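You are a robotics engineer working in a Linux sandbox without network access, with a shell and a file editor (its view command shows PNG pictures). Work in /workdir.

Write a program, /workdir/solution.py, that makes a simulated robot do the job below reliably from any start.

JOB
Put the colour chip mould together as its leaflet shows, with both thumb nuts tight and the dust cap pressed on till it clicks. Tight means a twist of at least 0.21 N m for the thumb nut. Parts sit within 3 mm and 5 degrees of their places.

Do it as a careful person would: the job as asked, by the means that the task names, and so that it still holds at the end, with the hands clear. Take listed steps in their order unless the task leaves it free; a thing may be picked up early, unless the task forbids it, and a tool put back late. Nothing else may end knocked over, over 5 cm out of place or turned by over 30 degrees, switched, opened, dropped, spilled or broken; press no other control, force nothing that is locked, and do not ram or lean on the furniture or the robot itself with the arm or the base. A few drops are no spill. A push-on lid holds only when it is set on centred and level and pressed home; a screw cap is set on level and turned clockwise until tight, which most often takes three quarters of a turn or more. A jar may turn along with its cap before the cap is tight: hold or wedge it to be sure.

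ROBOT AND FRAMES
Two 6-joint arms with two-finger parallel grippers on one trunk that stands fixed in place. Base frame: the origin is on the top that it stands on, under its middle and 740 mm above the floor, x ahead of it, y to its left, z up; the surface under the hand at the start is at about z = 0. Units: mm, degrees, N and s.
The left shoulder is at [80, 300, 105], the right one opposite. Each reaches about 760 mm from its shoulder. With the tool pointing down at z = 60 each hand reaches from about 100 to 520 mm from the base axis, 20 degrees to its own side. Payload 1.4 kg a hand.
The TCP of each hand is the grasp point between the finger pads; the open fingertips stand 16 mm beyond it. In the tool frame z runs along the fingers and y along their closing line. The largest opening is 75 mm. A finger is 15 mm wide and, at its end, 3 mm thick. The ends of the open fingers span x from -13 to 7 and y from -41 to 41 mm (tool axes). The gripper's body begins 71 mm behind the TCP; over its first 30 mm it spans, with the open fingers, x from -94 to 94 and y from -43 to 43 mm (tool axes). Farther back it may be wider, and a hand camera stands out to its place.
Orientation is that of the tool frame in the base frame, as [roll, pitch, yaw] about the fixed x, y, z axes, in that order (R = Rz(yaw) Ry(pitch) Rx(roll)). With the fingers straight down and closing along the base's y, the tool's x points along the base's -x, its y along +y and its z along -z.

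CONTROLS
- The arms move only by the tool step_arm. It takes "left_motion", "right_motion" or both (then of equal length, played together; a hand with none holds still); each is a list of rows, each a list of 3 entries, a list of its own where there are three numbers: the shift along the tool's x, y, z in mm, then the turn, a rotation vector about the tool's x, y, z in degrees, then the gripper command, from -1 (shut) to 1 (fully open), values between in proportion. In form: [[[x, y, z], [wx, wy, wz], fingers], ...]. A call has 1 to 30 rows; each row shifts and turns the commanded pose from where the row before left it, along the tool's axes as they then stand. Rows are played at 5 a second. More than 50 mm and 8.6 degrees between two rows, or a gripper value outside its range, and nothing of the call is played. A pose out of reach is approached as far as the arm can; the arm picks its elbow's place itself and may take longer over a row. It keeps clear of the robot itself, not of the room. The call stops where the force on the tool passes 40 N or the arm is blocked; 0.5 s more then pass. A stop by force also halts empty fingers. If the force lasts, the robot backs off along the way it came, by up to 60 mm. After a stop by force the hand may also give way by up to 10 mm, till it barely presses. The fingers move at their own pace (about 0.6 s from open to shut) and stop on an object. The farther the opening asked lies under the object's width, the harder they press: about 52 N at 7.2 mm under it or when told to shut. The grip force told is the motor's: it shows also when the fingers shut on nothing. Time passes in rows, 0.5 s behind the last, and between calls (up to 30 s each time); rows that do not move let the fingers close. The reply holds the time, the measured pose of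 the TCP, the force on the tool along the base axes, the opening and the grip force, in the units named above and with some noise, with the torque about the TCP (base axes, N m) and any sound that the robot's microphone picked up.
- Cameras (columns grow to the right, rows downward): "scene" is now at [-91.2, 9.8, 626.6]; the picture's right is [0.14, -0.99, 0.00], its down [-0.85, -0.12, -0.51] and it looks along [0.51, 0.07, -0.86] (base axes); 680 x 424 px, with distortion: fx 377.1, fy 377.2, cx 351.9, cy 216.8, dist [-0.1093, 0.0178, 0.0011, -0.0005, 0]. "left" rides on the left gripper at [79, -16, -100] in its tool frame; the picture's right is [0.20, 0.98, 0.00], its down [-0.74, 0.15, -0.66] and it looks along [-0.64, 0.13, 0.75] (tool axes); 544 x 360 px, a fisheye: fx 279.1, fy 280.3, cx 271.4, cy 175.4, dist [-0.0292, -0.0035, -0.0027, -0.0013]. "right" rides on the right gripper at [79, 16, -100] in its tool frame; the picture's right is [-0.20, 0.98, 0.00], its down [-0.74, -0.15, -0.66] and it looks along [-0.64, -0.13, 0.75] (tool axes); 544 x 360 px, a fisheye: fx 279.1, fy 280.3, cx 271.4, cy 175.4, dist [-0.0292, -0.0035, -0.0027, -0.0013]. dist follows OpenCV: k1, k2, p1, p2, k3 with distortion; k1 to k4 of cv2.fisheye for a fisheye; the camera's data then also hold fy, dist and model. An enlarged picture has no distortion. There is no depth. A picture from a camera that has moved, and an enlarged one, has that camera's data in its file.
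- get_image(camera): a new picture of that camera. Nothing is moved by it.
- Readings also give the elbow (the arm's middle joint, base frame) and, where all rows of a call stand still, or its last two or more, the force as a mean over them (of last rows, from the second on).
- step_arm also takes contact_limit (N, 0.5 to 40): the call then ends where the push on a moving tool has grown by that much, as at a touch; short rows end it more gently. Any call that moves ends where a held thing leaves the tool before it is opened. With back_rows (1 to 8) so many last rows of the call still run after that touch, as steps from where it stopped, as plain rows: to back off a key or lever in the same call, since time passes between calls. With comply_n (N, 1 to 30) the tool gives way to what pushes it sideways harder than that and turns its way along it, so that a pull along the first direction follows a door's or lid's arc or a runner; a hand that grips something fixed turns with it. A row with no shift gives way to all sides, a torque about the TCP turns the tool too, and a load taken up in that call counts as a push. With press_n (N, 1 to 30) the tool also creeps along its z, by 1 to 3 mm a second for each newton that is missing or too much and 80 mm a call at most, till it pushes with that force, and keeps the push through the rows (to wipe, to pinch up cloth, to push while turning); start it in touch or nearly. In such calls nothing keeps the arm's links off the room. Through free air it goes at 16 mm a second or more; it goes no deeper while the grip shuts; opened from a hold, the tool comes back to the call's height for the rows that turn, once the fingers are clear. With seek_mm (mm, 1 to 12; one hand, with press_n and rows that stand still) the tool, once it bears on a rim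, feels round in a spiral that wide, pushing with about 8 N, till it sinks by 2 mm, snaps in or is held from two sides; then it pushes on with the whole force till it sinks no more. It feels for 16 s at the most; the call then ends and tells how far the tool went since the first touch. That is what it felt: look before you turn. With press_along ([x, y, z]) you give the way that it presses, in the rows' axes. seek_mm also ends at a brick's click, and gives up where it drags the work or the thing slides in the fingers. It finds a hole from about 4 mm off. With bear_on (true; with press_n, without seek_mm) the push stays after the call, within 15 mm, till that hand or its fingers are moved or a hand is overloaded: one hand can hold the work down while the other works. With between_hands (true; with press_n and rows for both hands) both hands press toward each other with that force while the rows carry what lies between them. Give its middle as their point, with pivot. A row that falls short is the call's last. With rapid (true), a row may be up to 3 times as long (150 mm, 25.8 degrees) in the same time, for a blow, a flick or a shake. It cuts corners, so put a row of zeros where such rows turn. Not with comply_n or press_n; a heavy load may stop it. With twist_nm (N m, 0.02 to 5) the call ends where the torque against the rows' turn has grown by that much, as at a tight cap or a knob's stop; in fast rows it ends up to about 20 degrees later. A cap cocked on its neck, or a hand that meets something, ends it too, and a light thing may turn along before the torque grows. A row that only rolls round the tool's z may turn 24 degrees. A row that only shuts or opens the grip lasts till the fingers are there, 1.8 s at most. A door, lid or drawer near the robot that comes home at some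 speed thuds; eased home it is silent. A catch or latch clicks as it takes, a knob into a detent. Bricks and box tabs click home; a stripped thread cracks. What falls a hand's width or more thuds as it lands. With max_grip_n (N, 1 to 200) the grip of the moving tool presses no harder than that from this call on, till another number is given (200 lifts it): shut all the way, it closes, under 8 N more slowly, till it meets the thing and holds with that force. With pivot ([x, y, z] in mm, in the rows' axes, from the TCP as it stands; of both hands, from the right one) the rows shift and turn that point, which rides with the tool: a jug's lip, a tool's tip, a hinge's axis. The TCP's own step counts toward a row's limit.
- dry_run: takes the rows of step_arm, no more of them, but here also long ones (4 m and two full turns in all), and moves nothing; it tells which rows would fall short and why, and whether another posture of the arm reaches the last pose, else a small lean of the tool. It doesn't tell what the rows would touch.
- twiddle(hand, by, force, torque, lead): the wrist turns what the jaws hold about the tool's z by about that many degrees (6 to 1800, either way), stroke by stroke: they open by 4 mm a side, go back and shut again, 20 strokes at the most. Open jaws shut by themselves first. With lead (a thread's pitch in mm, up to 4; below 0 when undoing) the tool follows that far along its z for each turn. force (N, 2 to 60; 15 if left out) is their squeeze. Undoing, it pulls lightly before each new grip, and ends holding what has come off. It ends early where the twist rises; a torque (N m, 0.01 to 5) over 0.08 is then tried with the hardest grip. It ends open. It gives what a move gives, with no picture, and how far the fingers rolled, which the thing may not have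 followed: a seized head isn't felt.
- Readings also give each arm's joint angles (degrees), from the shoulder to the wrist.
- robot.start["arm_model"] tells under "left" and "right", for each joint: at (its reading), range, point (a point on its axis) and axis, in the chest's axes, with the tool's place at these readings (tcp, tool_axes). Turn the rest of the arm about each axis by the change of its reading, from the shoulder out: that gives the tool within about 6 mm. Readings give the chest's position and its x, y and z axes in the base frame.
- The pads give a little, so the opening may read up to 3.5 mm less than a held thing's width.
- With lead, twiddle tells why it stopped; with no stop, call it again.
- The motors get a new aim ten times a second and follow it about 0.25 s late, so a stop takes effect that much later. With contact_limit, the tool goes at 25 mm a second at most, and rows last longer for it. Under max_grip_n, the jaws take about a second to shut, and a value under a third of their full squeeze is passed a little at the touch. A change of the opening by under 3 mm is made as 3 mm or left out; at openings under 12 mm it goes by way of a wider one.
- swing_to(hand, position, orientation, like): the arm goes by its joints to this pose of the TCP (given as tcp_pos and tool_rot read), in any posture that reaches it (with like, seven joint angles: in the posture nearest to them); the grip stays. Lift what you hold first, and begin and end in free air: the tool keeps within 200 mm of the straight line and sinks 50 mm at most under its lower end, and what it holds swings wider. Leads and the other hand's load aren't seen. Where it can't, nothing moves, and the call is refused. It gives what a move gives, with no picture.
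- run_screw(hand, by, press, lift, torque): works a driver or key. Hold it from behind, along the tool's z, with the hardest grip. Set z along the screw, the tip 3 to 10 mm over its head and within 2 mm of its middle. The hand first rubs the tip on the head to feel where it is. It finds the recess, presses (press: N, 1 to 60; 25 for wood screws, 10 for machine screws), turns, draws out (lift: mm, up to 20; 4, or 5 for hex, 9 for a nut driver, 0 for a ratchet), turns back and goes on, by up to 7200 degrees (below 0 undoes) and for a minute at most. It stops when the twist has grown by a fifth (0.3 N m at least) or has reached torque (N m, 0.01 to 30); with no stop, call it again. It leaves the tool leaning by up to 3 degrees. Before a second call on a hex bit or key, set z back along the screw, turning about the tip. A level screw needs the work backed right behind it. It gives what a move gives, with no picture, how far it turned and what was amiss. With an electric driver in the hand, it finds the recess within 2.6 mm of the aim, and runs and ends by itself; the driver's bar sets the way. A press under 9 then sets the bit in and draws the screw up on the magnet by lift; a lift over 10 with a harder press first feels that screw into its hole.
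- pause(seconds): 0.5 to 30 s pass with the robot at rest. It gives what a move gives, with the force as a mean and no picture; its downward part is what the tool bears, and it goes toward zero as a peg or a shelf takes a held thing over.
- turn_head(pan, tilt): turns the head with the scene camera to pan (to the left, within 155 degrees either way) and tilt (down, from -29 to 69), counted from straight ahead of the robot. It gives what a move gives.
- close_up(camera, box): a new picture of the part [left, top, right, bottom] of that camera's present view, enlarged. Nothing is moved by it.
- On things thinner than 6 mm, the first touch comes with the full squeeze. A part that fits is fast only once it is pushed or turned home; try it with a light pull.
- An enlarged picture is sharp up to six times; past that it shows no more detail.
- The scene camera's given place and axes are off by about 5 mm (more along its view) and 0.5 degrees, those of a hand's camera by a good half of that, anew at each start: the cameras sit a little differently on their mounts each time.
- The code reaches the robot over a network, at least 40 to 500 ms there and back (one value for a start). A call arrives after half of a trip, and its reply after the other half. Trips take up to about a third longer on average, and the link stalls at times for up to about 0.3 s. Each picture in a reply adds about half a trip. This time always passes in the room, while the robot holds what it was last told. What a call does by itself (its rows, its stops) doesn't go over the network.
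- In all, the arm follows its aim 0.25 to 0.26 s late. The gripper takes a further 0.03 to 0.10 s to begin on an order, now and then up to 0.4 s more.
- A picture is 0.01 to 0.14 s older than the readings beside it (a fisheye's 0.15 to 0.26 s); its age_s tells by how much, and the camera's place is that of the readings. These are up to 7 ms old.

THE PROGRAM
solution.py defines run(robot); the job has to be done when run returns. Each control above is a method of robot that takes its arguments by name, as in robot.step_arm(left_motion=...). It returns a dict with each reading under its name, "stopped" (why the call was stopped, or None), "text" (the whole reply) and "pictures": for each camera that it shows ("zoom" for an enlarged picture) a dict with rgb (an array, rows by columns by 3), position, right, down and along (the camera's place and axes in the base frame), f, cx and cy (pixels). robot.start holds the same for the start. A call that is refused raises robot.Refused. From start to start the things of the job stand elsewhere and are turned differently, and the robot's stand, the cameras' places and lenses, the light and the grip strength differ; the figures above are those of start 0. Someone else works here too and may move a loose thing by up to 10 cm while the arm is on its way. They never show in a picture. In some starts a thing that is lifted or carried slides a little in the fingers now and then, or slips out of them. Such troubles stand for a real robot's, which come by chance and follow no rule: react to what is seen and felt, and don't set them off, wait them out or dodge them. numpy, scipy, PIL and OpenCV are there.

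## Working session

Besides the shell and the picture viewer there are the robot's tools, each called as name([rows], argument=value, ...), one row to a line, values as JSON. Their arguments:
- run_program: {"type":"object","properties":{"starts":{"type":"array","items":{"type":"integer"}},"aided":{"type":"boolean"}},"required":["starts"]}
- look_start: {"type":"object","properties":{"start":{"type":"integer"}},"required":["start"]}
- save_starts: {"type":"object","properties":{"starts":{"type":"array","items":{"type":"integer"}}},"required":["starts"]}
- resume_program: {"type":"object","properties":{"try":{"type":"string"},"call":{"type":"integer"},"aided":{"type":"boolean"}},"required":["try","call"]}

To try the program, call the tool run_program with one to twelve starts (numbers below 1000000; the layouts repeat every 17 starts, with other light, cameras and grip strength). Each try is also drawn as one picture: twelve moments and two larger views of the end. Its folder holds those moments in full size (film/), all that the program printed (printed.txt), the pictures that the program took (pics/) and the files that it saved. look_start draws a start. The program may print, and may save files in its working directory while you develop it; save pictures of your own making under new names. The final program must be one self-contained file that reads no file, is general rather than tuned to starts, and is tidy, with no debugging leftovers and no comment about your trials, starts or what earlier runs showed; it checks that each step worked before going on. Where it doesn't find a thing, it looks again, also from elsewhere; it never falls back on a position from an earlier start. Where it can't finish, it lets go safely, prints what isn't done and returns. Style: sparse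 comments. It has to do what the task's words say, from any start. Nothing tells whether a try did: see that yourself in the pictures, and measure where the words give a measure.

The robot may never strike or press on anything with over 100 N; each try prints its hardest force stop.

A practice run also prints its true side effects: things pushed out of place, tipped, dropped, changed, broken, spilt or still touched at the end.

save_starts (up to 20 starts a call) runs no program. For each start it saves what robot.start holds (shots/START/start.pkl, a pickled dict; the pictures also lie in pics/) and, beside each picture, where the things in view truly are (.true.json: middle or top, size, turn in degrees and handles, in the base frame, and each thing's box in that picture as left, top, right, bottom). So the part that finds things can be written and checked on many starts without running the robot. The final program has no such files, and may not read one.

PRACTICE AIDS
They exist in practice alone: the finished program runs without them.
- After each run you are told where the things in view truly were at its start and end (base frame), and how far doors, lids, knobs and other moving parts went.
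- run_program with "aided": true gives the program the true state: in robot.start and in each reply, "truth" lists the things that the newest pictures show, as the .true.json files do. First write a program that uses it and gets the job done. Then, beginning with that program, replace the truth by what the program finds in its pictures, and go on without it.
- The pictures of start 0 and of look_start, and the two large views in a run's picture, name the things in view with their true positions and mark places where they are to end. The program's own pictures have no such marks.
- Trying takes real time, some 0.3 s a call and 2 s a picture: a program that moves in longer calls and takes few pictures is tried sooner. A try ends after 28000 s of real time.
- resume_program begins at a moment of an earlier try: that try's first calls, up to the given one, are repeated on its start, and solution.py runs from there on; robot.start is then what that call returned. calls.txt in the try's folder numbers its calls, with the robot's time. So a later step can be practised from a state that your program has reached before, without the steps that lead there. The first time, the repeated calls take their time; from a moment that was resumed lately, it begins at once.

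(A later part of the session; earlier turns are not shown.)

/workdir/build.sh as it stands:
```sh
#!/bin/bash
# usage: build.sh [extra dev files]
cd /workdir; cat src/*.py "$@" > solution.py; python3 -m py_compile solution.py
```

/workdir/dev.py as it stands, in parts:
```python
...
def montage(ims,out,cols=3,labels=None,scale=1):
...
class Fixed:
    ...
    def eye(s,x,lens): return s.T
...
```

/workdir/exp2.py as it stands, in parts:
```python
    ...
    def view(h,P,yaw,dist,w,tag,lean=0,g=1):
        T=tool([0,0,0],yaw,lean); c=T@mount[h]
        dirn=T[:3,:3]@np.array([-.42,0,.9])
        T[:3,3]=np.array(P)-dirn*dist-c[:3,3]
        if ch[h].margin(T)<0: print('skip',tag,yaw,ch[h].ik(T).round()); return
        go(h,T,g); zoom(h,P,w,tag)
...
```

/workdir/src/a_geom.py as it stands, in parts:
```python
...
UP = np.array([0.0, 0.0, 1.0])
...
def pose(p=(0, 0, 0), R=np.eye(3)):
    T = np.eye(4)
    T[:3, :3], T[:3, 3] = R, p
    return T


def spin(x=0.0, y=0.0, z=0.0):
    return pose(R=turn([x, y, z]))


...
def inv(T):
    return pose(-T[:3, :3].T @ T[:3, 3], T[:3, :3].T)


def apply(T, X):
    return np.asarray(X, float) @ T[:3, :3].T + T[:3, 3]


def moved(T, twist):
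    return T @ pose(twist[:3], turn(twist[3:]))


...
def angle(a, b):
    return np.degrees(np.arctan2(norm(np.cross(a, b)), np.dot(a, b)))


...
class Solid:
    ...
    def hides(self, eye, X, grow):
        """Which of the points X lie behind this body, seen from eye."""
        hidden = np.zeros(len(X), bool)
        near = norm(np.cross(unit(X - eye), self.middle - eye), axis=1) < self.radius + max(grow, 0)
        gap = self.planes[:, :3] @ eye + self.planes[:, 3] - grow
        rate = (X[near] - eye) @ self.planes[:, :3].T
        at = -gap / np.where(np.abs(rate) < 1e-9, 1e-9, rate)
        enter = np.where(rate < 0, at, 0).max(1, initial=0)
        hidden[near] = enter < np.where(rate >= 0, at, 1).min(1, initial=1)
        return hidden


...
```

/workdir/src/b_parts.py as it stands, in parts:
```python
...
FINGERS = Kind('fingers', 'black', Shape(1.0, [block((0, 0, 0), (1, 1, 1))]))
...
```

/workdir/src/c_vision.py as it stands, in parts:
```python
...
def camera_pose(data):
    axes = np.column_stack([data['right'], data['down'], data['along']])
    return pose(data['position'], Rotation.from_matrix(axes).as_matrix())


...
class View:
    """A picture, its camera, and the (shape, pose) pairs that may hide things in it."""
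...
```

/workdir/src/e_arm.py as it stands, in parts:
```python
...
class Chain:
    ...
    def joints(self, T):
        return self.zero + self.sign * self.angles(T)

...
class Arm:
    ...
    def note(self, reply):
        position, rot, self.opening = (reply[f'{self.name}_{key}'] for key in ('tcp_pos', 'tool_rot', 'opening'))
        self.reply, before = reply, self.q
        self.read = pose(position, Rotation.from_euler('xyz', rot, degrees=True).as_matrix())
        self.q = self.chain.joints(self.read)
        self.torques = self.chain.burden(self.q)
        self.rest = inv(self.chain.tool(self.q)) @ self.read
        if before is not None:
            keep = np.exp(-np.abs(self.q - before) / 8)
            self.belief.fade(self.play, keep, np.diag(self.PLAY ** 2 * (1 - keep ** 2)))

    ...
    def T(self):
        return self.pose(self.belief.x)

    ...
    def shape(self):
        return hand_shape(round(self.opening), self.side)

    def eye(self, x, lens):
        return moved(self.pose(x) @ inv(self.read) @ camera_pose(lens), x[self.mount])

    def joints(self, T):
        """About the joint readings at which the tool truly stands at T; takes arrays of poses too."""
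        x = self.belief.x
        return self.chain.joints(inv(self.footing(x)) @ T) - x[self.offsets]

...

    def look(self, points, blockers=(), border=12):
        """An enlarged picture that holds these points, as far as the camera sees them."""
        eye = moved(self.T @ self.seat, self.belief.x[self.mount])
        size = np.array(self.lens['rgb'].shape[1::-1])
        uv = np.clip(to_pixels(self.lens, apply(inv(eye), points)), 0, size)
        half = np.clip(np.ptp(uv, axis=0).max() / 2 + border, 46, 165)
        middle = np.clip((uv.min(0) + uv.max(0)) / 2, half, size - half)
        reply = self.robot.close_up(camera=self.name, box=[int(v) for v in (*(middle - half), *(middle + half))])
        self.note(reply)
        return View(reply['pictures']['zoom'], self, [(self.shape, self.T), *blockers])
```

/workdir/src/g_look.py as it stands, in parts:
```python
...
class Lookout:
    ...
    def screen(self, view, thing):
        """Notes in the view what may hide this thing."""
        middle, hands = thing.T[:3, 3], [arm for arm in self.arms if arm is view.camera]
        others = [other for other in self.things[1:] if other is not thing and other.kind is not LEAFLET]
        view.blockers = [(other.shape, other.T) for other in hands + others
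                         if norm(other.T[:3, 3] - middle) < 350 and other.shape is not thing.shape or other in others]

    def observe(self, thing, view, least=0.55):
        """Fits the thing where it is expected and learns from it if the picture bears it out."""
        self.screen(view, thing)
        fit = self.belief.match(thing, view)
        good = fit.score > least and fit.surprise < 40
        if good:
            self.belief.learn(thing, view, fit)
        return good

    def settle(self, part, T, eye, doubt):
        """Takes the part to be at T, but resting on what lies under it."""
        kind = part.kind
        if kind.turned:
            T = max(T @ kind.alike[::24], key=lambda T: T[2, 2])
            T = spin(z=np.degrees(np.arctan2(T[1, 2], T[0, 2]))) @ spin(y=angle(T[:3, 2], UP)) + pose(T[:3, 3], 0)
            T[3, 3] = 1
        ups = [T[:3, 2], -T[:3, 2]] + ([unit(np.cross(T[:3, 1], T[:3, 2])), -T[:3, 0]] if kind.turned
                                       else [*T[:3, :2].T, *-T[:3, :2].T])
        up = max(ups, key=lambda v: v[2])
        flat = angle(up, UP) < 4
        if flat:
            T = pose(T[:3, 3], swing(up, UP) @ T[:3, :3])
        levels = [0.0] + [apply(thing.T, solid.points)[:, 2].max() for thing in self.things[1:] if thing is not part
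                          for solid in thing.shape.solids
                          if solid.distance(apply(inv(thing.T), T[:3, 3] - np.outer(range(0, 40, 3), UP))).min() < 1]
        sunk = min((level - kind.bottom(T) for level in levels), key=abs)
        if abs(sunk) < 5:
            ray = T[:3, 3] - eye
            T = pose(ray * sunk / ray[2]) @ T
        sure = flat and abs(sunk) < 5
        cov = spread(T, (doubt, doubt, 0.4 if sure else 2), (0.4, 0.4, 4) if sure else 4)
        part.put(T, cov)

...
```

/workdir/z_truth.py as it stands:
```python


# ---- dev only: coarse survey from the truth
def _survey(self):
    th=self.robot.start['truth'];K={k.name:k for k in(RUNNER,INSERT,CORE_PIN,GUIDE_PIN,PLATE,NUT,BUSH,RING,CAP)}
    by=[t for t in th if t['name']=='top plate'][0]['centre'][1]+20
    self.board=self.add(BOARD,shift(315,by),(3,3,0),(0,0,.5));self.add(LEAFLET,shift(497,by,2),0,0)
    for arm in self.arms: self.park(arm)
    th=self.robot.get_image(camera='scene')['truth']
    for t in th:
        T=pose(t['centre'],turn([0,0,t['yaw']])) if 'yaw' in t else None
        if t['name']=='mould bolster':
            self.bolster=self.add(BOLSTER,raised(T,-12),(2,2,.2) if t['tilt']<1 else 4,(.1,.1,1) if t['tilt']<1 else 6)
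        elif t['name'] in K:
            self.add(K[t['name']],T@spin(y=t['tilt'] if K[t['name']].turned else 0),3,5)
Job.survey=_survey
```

```bash
cd /workdir && python3 - <<'E'
s=open('src/g_look.py').read()
a=s.index("        middle, hands = thing.T");b=s.index("    def observe")
s=s[:a]+'''        hands = [arm for arm in self.arms if arm is view.camera and thing.kind is not FINGERS]
        view.blockers = [(other.shape, other.T) for other in hands + self.things[1:] if other is not thing]

'''+s[b:]
a=s.index("            T = spin(z=np.degrees(np.arctan2(T[1, 2]");b=s.index("        flat = angle")
s=s[:a]+'''            T = pose(T[:3, 3]) @ spin(z=np.degrees(np.arctan2(T[1, 2], T[0, 2]))) @ spin(y=angle(T[:3, 2], UP))
        up = max([*T[:3, :3].T, *-T[:3, :3].T], key=lambda v: v[2])
'''+s[b:]
open('src/g_look.py','w').write(s)
s=open('src/a_geom.py').read()
s=s.replace("hidden[near] = enter < np.where(rate >= 0, at, 1).min(1, initial=1)","hidden[near] = (enter > 0) & (enter < np.where(rate >= 0, at, 1).min(1, initial=1))")
open('src/a_geom.py','w').write(s)
s=open('src/e_arm.py').read()
s=s.replace("def look(self, points, blockers=(), border=12)","def look(self, points)").replace("/ 2 + border, 46","/ 2 + 12, 46").replace("self, [(self.shape, self.T), *blockers])","self)")
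open('src/e_arm.py','w').write(s)
E
./build.sh z_truth.py z_debug.py
```

```text
(no output)
```

run_program(starts=[5], aided=true)

```text
start 5: the program crashed; ended at 23 s after 11 calls; force stops 0; side effects: none; picture: runs/010_start5/film.png
truly, at the start (base frame, mm): mould bolster middle [245.0, 15.0, 42.0], turned -90.0 degrees; cavity insert middle [325.0, 260.0, 21.0], turned 32.0 degrees; guide pin middle [438.0, 51.0, 29.0], turned -82.0 degrees; core pin middle [457.0, 313.0, 23.0], turned 85.0 degrees; cavity insert middle [331.0, 187.0, 21.0], turned -41.0 degrees; guide pin middle [450.0, 135.0, 29.0], turned -58.0 degrees; core pin middle [471.0, 221.0, 15.0], turned 32.0 degrees; runner block middle [89.0, 58.0, 13.0], turned -96.0 degrees; top plate middle [390.0, -5.0, 23.0], turned -90.0 degrees; sprue bush middle [299.0, -175.0, 25.0], turned -95.0 degrees; locating ring middle [394.0, -260.0, 14.0], turned -96.0 degrees; dust cap middle [311.0, -269.0, 16.0], turned -100.0 degrees; thumb nut middle [156.0, -70.0, 10.0], turned -94.0 degrees; thumb nut middle [213.0, -179.0, 17.0], turned -178.0 degrees; orange t-shirt middle [353.0, 464.0, 32.0], its own corners (two of the hem, then the upper outer ends) [[393.0, 417.0, 2.0], [353.0, 481.0, 1.0], [372.0, 575.0, 7.0], [422.0, 495.0, 13.0]], the middle of its top edge [374.0, 584.0, 4.0], 19% lying open; folded orange t-shirt middle [281.0, -428.0, 31.0], turned -89.0 degrees
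truly, at the end (base frame, mm): mould bolster middle [245.0, 15.0, 42.0], turned -90.0 degrees; cavity insert middle [325.0, 260.0, 21.0], turned 32.0 degrees; guide pin middle [438.0, 51.0, 29.0], turned -82.0 degrees; core pin middle [457.0, 313.0, 23.0], turned 85.0 degrees; cavity insert middle [331.0, 187.0, 21.0], turned -41.0 degrees; guide pin middle [450.0, 135.0, 29.0], turned -58.0 degrees; core pin middle [471.0, 221.0, 15.0], turned 32.0 degrees; runner block middle [89.0, 58.0, 13.0], turned -96.0 degrees; top plate middle [390.0, -5.0, 23.0], turned -90.0 degrees; sprue bush middle [299.0, -175.0, 25.0], turned -95.0 degrees; locating ring middle [394.0, -260.0, 14.0], turned -96.0 degrees; dust cap middle [311.0, -269.0, 16.0], turned -100.0 degrees; thumb nut middle [156.0, -70.0, 10.0], turned -94.0 degrees; thumb nut middle [213.0, -179.0, 17.0], turned -178.0 degrees; blue kit board middle [315.0, 15.0, 12.0], turned -90.0 degrees; folded orange t-shirt middle [281.0, -428.0, 31.0], turned -89.0 degrees
Traceback (most recent call last):
  File "solution.py", line 1312, in run
    Job(robot).assemble()
    ~~~~~~~~~~~~~~~~~~~^^
  File "solution.py", line 1301, in assemble
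    self.calibrate(arm)
    ~~~~~~~~~~~~~~^^^^^
  File "solution.py", line 1350, in g
    r=f(self,*a,**k)
  File "solution.py", line 1116, in calibrate
    view = arm.look(np.r_[self.outline(self.bolster), apply(arm.T, [(0, 0, -25)])])
  File "solution.py", line 830, in look
    self.note(reply)
    ~~~~~~~~~^^^^^^^
  File "solution.py", line 1350, in g
    r=f(self,*a,**k)
  File "solution.py", line 736, in note
    position, rot, self.opening = (reply[f'{self.name}_{key}'] for key in ('tcp_pos', 'tool_rot', 'opening'))
    ^^^^^^^^^^^^^^^^^^^^^^^^^^^
  File "solution.py", line 736, in <genexpr>
    position, rot, self.opening = (reply[f'{self.name}_{key}'] for key in ('tcp_pos', 'tool_rot', 'opening'))
                                   ~~~~~^^^^^^^^^^^^^^^^^^^^^^
KeyError: 'left_tcp_pos'
```

```bash
cd /workdir && python3 - <<'E'
s=open('src/e_arm.py').read()
s=s.replace('''        self.reply, before = reply, self.q
        self.read = pose(position, Rotation.from_euler('xyz', rot, degrees=True).as_matrix())
        self.q = self.chain.joints(self.read)
''','''        self.reply = reply
        self.stand(pose(position, Rotation.from_euler('xyz', rot, degrees=True).as_matrix()))

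    def stand(self, read):
        before = self.q
        self.read, self.q = read, self.chain.joints(read)
''')
s=s.replace('''    def eye(self, x, lens):
        return moved(self.pose(x) @ inv(self.read) @ camera_pose(lens), x[self.mount])''','''    def eye(self, x, lens=None):
        return moved(self.pose(x) @ self.seat, x[self.mount])''')
s=s.replace("        eye = moved(self.T @ self.seat, self.belief.x[self.mount])\n","")
s=s.replace("apply(inv(eye), points)), 0, size)","apply(inv(self.eye(self.belief.x)), points)), 0, size)")
s=s.replace('''        self.note(reply)
        return View(''','''        self.stand(camera_pose(reply['pictures']['zoom']) @ inv(self.seat))
        return View(''')
open('src/e_arm.py','w').write(s)
E
./build.sh z_truth.py z_debug.py
cat > show.py <<'E'
import sys,glob
from dev import *
d=sorted(glob.glob('runs/%s*'%sys.argv[1]))[-1]
ims=[cv2.imread('%s/o%03d.jpg'%(d,int(n)))[:,:,::-1] for n in sys.argv[2:]]
n=len(ims);cols=min(n,4 if n>6 or n==4 else 3)
montage(ims,'v/a.png',cols,scale=min(1,1700/(cols*max(i.shape[1] for i in ims))))
E
```

```text
(no output)
```

run_program(starts=[5], aided=true)

```text
start 5: the program ran to its end; ended at 242 s after 144 calls; force stops 0; side effects: none; picture: runs/011_start5/film.png
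truly, at the start (base frame, mm): mould bolster middle [245.0, 15.0, 42.0], turned -90.0 degrees; cavity insert middle [325.0, 260.0, 21.0], turned 32.0 degrees; guide pin middle [438.0, 51.0, 29.0], turned -82.0 degrees; core pin middle [457.0, 313.0, 23.0], turned 85.0 degrees; cavity insert middle [331.0, 187.0, 21.0], turned -41.0 degrees; guide pin middle [450.0, 135.0, 29.0], turned -58.0 degrees; core pin middle [471.0, 221.0, 15.0], turned 32.0 degrees; runner block middle [89.0, 58.0, 13.0], turned -96.0 degrees; top plate middle [390.0, -5.0, 23.0], turned -90.0 degrees; sprue bush middle [299.0, -175.0, 25.0], turned -95.0 degrees; locating ring middle [394.0, -260.0, 14.0], turned -96.0 degrees; dust cap middle [311.0, -269.0, 16.0], turned -100.0 degrees; thumb nut middle [156.0, -70.0, 10.0], turned -94.0 degrees; thumb nut middle [213.0, -179.0, 17.0], turned -178.0 degrees; orange t-shirt middle [353.0, 464.0, 32.0], its own corners (two of the hem, then the upper outer ends) [[393.0, 417.0, 2.0], [353.0, 481.0, 1.0], [372.0, 575.0, 7.0], [422.0, 495.0, 13.0]], the middle of its top edge [374.0, 584.0, 4.0], 19% lying open; folded orange t-shirt middle [281.0, -428.0, 31.0], turned -89.0 degrees
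truly, at the end (base frame, mm): mould bolster middle [245.0, 15.0, 42.0], turned -90.0 degrees; cavity insert middle [245.0, 44.0, 31.0], turned -90.0 degrees; guide pin middle [438.0, 51.0, 29.0], turned -82.0 degrees; core pin middle [457.0, 313.0, 23.0], turned 85.0 degrees; cavity insert middle [332.0, 165.0, 21.0], turned -46.0 degrees; guide pin middle [450.0, 135.0, 29.0], turned -58.0 degrees; runner block middle [245.0, 15.0, 31.0], turned -90.0 degrees; top plate middle [390.0, -5.0, 23.0], turned -90.0 degrees; sprue bush middle [299.0, -175.0, 25.0], turned -95.0 degrees; locating ring middle [394.0, -260.0, 14.0], turned -96.0 degrees; dust cap middle [311.0, -269.0, 16.0], turned -100.0 degrees; thumb nut middle [156.0, -70.0, 10.0], turned -94.0 degrees; thumb nut middle [213.0, -179.0, 17.0], turned -178.0 degrees; blue kit board middle [315.0, 15.0, 12.0], turned -90.0 degrees; folded orange t-shirt middle [281.0, -428.0, 31.0], turned -89.0 degrees; folded orange t-shirt middle [279.0, -436.0, 10.0], turned -91.0 degrees
Not done: the left arm was stopped: stopped in row 5 (left hand): the held thing left the tool; the commanded pose is now the measured one
```

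```bash
cd /workdir && ls && wc -l src/*.py *.py
```

```text
__pycache__
an4.py
build.sh
cal.pkl
cal.py
dev.py
dims.py
errfit.py
exp1.py
exp2.py
exp3.py
exp4.py
fing.py
fits.pkl
kin.py
mont.py
mounts.pkl
pics
rect.py
runs
shots
show.py
solution.py
src
start0
t.py
v
z_debug.py
z_truth.py
   203 src/a_geom.py
   146 src/b_parts.py
   174 src/c_vision.py
   122 src/d_belief.py
   188 src/e_arm.py
   130 src/f_plan.py
    99 src/g_look.py
   254 src/h_job.py
    10 an4.py
    26 cal.py
    28 dev.py
    59 dims.py
    61 errfit.py
    34 exp1.py
    53 exp2.py
    60 exp3.py
    35 exp4.py
    55 fing.py
    63 kin.py
     9 mont.py
    21 rect.py
     6 show.py
  1385 solution.py
    37 t.py
    53 z_debug.py
    16 z_truth.py
  3327 total
```

```bash
cd /workdir && cat src/a_geom.py src/b_parts.py
```

```text
"""Assembles the colour chip mould with two arms, guided by edge models of its parts.

Poses are 4 x 4 matrices in mm; angles are degrees. A twist is (shift, turn) in a pose's own axes.
"""
from functools import lru_cache

import cv2
import numpy as np
from scipy.spatial import ConvexHull
from scipy.spatial.transform import Rotation

norm = np.linalg.norm
UP = np.array([0.0, 0.0, 1.0])


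class Failed(Exception):
    """A step did not work."""


# ---------------------------------------------------------------- geometry

def turn(vector):
    return cv2.Rodrigues(np.radians(np.asarray(vector, float)))[0]


def turn_of(R):
    return Rotation.from_matrix(R).as_rotvec(degrees=True)


def pose(p=(0, 0, 0), R=np.eye(3)):
    T = np.eye(4)
    T[:3, :3], T[:3, 3] = R, p
    return T


def spin(x=0.0, y=0.0, z=0.0):
    return pose(R=turn([x, y, z]))


def shift(x=0.0, y=0.0, z=0.0):
    return pose((x, y, z))


def raised(T, by):
    return shift(z=by) @ T


def inv(T):
    return pose(-T[:3, :3].T @ T[:3, 3], T[:3, :3].T)


def apply(T, X):
    return np.asarray(X, float) @ T[:3, :3].T + T[:3, 3]


def moved(T, twist):
    return T @ pose(twist[:3], turn(twist[3:]))


def twist_to(A, B):
    D = inv(A) @ B
    return np.r_[D[:3, 3], turn_of(D[:3, :3])]


def unit(v):
    return v / (norm(v, axis=-1, keepdims=True) + 1e-12)


def angle(a, b):
    return np.degrees(np.arctan2(norm(np.cross(a, b)), np.dot(a, b)))


def swing(a, b):
    """The shortest turn that takes direction a to direction b."""
    return turn(unit(np.cross(a, b)) * angle(a, b))


def corners(low, high):
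    return np.array([[x, y, z] for x in (low[0], high[0]) for y in (low[1], high[1])
                     for z in (low[2], high[2])], float)


def ring(x, y, z, r, n):
    a = np.arange(n) * 2 * np.pi / n
    return np.column_stack([x + r * np.cos(a), y + r * np.sin(a), np.full(n, float(z))])


def block(low, high):
    return Solid(corners(low, high))


class Solid:
    """A convex body."""

    def __init__(self, points):
        hull = ConvexHull(points)
        self.points = hull.points[hull.vertices]
        self.planes = np.unique(hull.equations.round(4), axis=0)
        self.middle = (self.points.min(0) + self.points.max(0)) / 2
        self.radius = norm(self.points - self.middle, axis=1).max()
        pairs = {(min(a, b), max(a, b)) for face in hull.simplices for a, b in zip(face, np.roll(face, 1))}
        skin = np.vstack([np.linspace(hull.points[a], hull.points[b], 12) for a, b in pairs])
        cells = np.round(skin / max(3.0, self.radius / 8))
        self.skin = np.vstack([self.points, skin[np.unique(cells, axis=0, return_index=True)[1]]])

    def distance(self, X):
        return (X @ self.planes[:, :3].T + self.planes[:, 3]).max(1)

    def hides(self, eye, X, grow):
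        """Which of the points X lie behind this body, seen from eye."""
        hidden = np.zeros(len(X), bool)
        near = norm(np.cross(unit(X - eye), self.middle - eye), axis=1) < self.radius + max(grow, 0)
        gap = self.planes[:, :3] @ eye + self.planes[:, 3] - grow
        rate = (X[near] - eye) @ self.planes[:, :3].T
        at = -gap / np.where(np.abs(rate) < 1e-9, 1e-9, rate)
        enter = np.where(rate < 0, at, 0).max(1, initial=0)
        hidden[near] = (enter > 0) & (enter < np.where(rate >= 0, at, 1).min(1, initial=1))
        return hidden


class Shape:
    """The edges that a thing shows and the convex bodies that it is made of."""

    def __init__(self, step=1.0, solids=()):
        self.step = step
        self.edges = np.zeros((0, 7))
        self.walls = []
        self.solids = list(solids)

    def path(self, points, weight=1.0):
        points = np.asarray(points, float)
            n = max(1, round(norm(b - a) / self.step))
            X = a + np.outer((np.arange(n) + 0.5) / n, b - a)
            self.edges = np.r_[self.edges, np.c_[X, np.tile(np.r_[unit(b - a), weight], (n, 1))]]
        return self

    def frame(self, x, y, z, weight=1.0, at=(0, 0)):
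        return self.path(np.add([(x, y, z), (-x, y, z), (-x, -y, z), (x, -y, z), (x, y, z)], (*at, 0)), weight)

    def circle(self, r, z, x=0.0, y=0.0, weight=1.0):
        n = max(20, round(2 * np.pi * r / self.step))
        X = ring(x, y, z, r, n)
        self.edges = np.r_[self.edges, np.c_[X, np.cross(UP, X - (x, y, z)) / r, np.full(n, weight)]]
        return self

    def box(self, x, y, low, high, foot=1.0, at=(0, 0)):
        points = corners((-x, -y, low), (x, y, high)) + (*at, 0)
        self.solids.append(Solid(points))
        for post in points.reshape(4, 2, 3):
            self.path(post, foot)
        return self.frame(x, y, high, 1.0, at).frame(x, y, low, foot, at)

    def lathe(self, profile, x=0.0, y=0.0):
        """A convex turned body; profile lists (radius, height, weight of that rim)."""
        self.solids.append(Solid(np.vstack([ring(x, y, z, r, 24) for r, z, _ in profile])))
        for r, z, weight in profile:
            if weight:
                self.circle(r, z, x, y, weight)
        for (r, z, _), (r2, z2, _) in zip(profile, profile[1:]):
            if r == r2:
                self.walls.append((x, y, r, z, z2))
        return self

    def outline(self, eye):
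        """Rows of point, direction and weight for the edges that are seen from eye."""
        rows = [self.edges]
        for x, y, r, low, high in self.walls:
            far = np.hypot(eye[0] - x, eye[1] - y)
            if far > r:
                n = max(2, round((high - low) / self.step))
                z = low + (np.arange(n) + 0.5) * (high - low) / n
                for side in (-1, 1):
                    a = np.arctan2(eye[1] - y, eye[0] - x) + side * np.arccos(r / far)
                    row = np.tile([x + r * np.cos(a), y + r * np.sin(a), 0, 0, 0, 1, 1], (n, 1))
                    row[:, 2] = z
                    rows.append(row)
        rows = np.vstack(rows)
        return rows[~self.hides(eye, rows[:, :3], -0.1)]

    def hides(self, eye, X, grow):
        hidden = np.zeros(len(X), bool)
        for solid in self.solids:
            hidden |= solid.hides(eye, X, grow)
        return hidden

    @property
    def points(self):
        return np.vstack([solid.points for solid in self.solids])


def gap(a, A, b, B, limit):
    """The distance between shapes a and b at poses A and B, or the limit if it is more."""
    there, back = inv(B) @ A, inv(A) @ B
    middles, radii = apply(there, [s.middle for s in a.solids]), np.array([s.radius for s in a.solids])
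    for other in b.solids:
        for i in np.flatnonzero(other.distance(middles) - radii < limit):
            solid = a.solids[i]
            limit = min(limit, other.distance(apply(there, solid.skin)).min(),
                        solid.distance(apply(back, other.skin)).min())
    return limit


# ---------------------------------------------------------------- the kit

BOARD_TOP = 8.0
PAD = np.array([-1.0, 0.0, 16.0])   # middle of the fingertips' end, in the tool's frame


class Kind:
    """A kind of thing, with the turns that leave it alike, the ways it may lie and the ways to grip it.

    A grip pinches the part at a height on its axis, with the fingertips a bite beyond that point.
    """

    def __init__(self, name, colour, shape, twins=(), turned=False, heights=(0,), bites=(0,), axes=(1,)):
        self.name, self.colour, self.shape, self.turned = name, colour, shape, turned
        self.half = shape.points.max(0)
        self.radius = norm(shape.points, axis=1).max()
        twins = [np.eye(4), *twins]
        self.alike = np.array([T @ spin(z=a) for T in twins for a in range(0, 360 if turned else 1, 15)])
        self.faces = [np.eye(4), spin(y=90), spin(y=180)]
        if turned:
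            self.faces = self.faces[:4 - len(twins)]
            tilts = [(0, 1), (25, 8), (55, 14), (90, 20), (125, 14), (155, 8), (180, 1)][:10 - 3 * len(twins)]
            ways = [(1, 1, lean, height, bite) for lean in np.arange(-135, 136, 7.5)
                    for height in heights for bite in bites] + [(2, 1, 0, 0, bite) for bite in bites]
            self.attitudes = [spin(z=360 * i / n) @ spin(y=tilt) for tilt, n in tilts for i in range(n)]
        else:
            self.faces += [spin(x=90), spin(y=-90), spin(x=-90)][:5 - 2 * len(twins)]
            ways = [(axis, side, lean, 0, bite) for axis in axes for side in (1, -1)
                    for lean in range(-180, 180, 15) for bite in bites]
            self.attitudes = [spin(z=a) @ face for face in self.faces for a in range(0, 360, 15)]
        self.grips = np.array([self.grip(*way) for way in ways])
        self.widths = np.array([2 * self.half[way[0]] for way in ways])
        self.flaws = np.array([0.35 * (max(bites) - bite) + 0.15 * abs(height - heights[0]) + 2 * (axis == 2)
                               for axis, _, _, height, bite in ways])

    @staticmethod
    def grip(axis, side, lean, height, bite):
        closing = side * np.eye(3)[axis]
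        along = -UP if axis < 2 else np.eye(3)[0]
        R = np.column_stack([np.cross(closing, along), closing, along])
        return pose(height * UP, R) @ spin(y=lean) @ pose(bite * UP - PAD)

    def bottom(self, T):
        return apply(T, self.shape.points)[:, 2].min()


def board_shape():
    shape = Shape(4.0).box(150, 320, 0, BOARD_TOP, 0).box(15, 95, BOARD_TOP, 20, 0.5, (85, 200))
    shape.box(20, 20, BOARD_TOP, 22, 0.5, (87, -155))
    shape.solids += [block((42, y - 4, BOARD_TOP), (108, y + 4, 16)) for y in (18, -58)]
    return shape


def leaflet_shape():
    lean = spin(y=30)
    shape = Shape(4.0, [Solid(apply(lean, corners((0, -210, -2), (4, 210, 305))))])
    for y in (-210, -203, -101, 0, 101, 203, 210):
        shape.path(apply(lean, [(0, y, 8), (0, y, 180)]), 0.5)
    for z in (0, 7, 96):
        shape.path(apply(lean, [(0, -203, z), (0, 203, z)]))
    return shape


def stand_shape():
    """The table, the head's pole and the feet of the arms."""
    shape = Shape(4.0, [block((-300, -1000, -50), (1000, 1000, 0))]).lathe([(48, 0, 0), (42, 300, 0)])
    for y in (-300, 300):
        shape.lathe([(42, 0, 0), (42, 55, 0), (60, 80, 0), (60, 140, 0)], 60, y)
        shape.solids.append(block((24, y - 100, 0), (96, y + 100, 3)))
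    return shape


def bolster_shape():
    shape = Shape(2.0).box(95, 38, -22, 0, 0.3).frame(47.1, 21.8, 0)
    for k in (-1, 1):
        shape.circle(6.6, 0, 58 * k, -16 * k).lathe([(4, 0, 0), (4, 45.3, 0.3), (3, 46.3, 1)], 80 * k)
    return shape


def plate_shape():
    shape = Shape(2.0).box(95, 26, -7, 7, 0.3).circle(7.5, 7)
    for k in (-1, 1):
        shape.circle(6.6, 7, 58 * k, -16 * k).circle(5, 7, 80 * k).circle(6, 7, 37.3 * k, 11 * k)
    return shape


def runner_shape():
    shape = Shape(1.0, [block((-10, -21, -13), (10, 21, 10)), block((-10, 3.2, 10), (10, 21, 13)),
                        block((-10, -21, 10), (10, -3.2, 13))]).frame(10, 21, -13, 0.7)
    for k in (-1, 1):
        shape.path([(-10, 3.2 * k, 13), (-10, 21 * k, 13), (10, 21 * k, 13), (10, 3.2 * k, 13)])
        shape.path([(-10, 3.2 * k, 13), (10, 3.2 * k, 13)], 1.5)
        shape.path([(10 * k, -3.2, 13), (10 * k, -3.2, 10), (10 * k, 3.2, 10), (10 * k, 3.2, 13)], 2)
        for side in (-1, 1):
            shape.path([(10 * k, 21 * side, -13), (10 * k, 21 * side, 13)], 0.7)
    return shape


def pin_shape(r, h, bevel):
    return Shape(0.5).lathe([(r - bevel, -h, 1), (r, bevel - h, 1), (r, h - bevel, 1), (r - bevel, h, 1)])


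STAND = Kind('stand', None, stand_shape())
BOARD = Kind('kit board', 'blue', board_shape())
LEAFLET = Kind('leaflet', None, leaflet_shape())
FINGERS = Kind('fingers', 'black', Shape(1.0, [block((0, 0, 0), (1, 1, 1))]))
BOLSTER = Kind('bolster', 'steel', bolster_shape(), [spin(z=180)])
RUNNER = Kind('runner block', 'black', runner_shape(), [spin(z=180)], bites=(-2.5, 2, 6), axes=(0, 1, 2))
INSERT = Kind('cavity insert', 'brass', Shape(1.0).box(18, 21, -13, 13, 0.5).circle(5.6, 12.2, 9.3, 11, 2),
              bites=(-2.5, 2, 6), axes=(0, 1, 2))
CORE_PIN = Kind('core pin', 'black', pin_shape(5, 14.5, 1.5), [spin(x=180)], True, (2, 6, 9.5), (3, 4.5, 7))
GUIDE_PIN = Kind('guide pin', 'steel', pin_shape(6, 21, 1.8), [spin(x=180)], True, (5, 11, 16), (3.5, 5, 8))
PLATE = Kind('top plate', 'steel', plate_shape(), [spin(z=180)], bites=(6, 10))
NUT = Kind('thumb nut', 'black', Shape(0.7).lathe([(9.1, -9, 1), (9.1, -2.9, 0)])
           .lathe([(13.7, -2.9, 1), (13.7, 8, 0), (13.1, 9, 1)]).circle(4.3, 9).circle(4.3, -9),
           turned=True, heights=(3,), bites=(4, 7, 9.5))
BUSH = Kind('sprue bush', 'steel', Shape(0.7).lathe([(5.4, -17, 0.5), (6.8, -15.6, 0.5), (6.8, -3.2, 0)])
            .lathe([(12, -3.2, 1), (12, 15.5, 1), (10.5, 17, 1)]),
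            turned=True, heights=(7,), bites=(4, 7.5))
RING = Kind('locating ring', 'orange', Shape(1.0).lathe([(22, -5.5, 1), (22, 4.7, 1), (21.2, 5.5, 1)])
            .circle(13.4, 5.5).circle(13, -5.5), [spin(x=180)], True, bites=(2, 3.8))
CAP = Kind('dust cap', 'red', Shape(1.0).lathe([(15, -8, 1), (15, 6.5, 1), (13.5, 8, 1)]).circle(12, -8),
           turned=True, bites=(3, 6))


@lru_cache(None)
def hand_shape(opening, side):
    """The hand in the tool's frame: two fingers, the body, the wrist and the camera."""
    z = np.array([16, 14.5, 7, 0, -6, -12, -30, -50, -70])
    front = np.array([5.2, 6.6, 7.2, 7.2, 7.3, 7.3, 9.2, 9.9, 11])
    back = np.array([-5, -6.9, -13.7, -19.4, -23, -27.9, -42.5, -53.4, -80])
    outer = opening / 2 + np.array([0, 2, 3, 4.2, 5.2, 6.1, 12.2, 20.1, 21])
    inner = opening / 2 + 0.04 * np.maximum(0, -6 - z)
    shape = Shape(1.0)
    for k in (-1, 1):
        shape.path(np.c_[front, k * outer, z][:-1])
        if opening > 30:
            shape.path(np.r_[[(front[0], k * inner[0], z[0])], np.c_[back, k * inner, z][:-1]])
        for part in (slice(0, 6), slice(5, 9)):
            shape.solids.append(Solid(np.vstack([np.c_[x, k * y, z][part] for x in (front, back)
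                                                 for y in (inner, outer)])))
    shape.solids += [block((-97, -46, -110), (18, 46, -66)), block((-85, -40, -205), (-3, 40, -110)),
                     block((0, -16 * side - 20, -135), (100, -16 * side + 20, -80))]
    return shape
```

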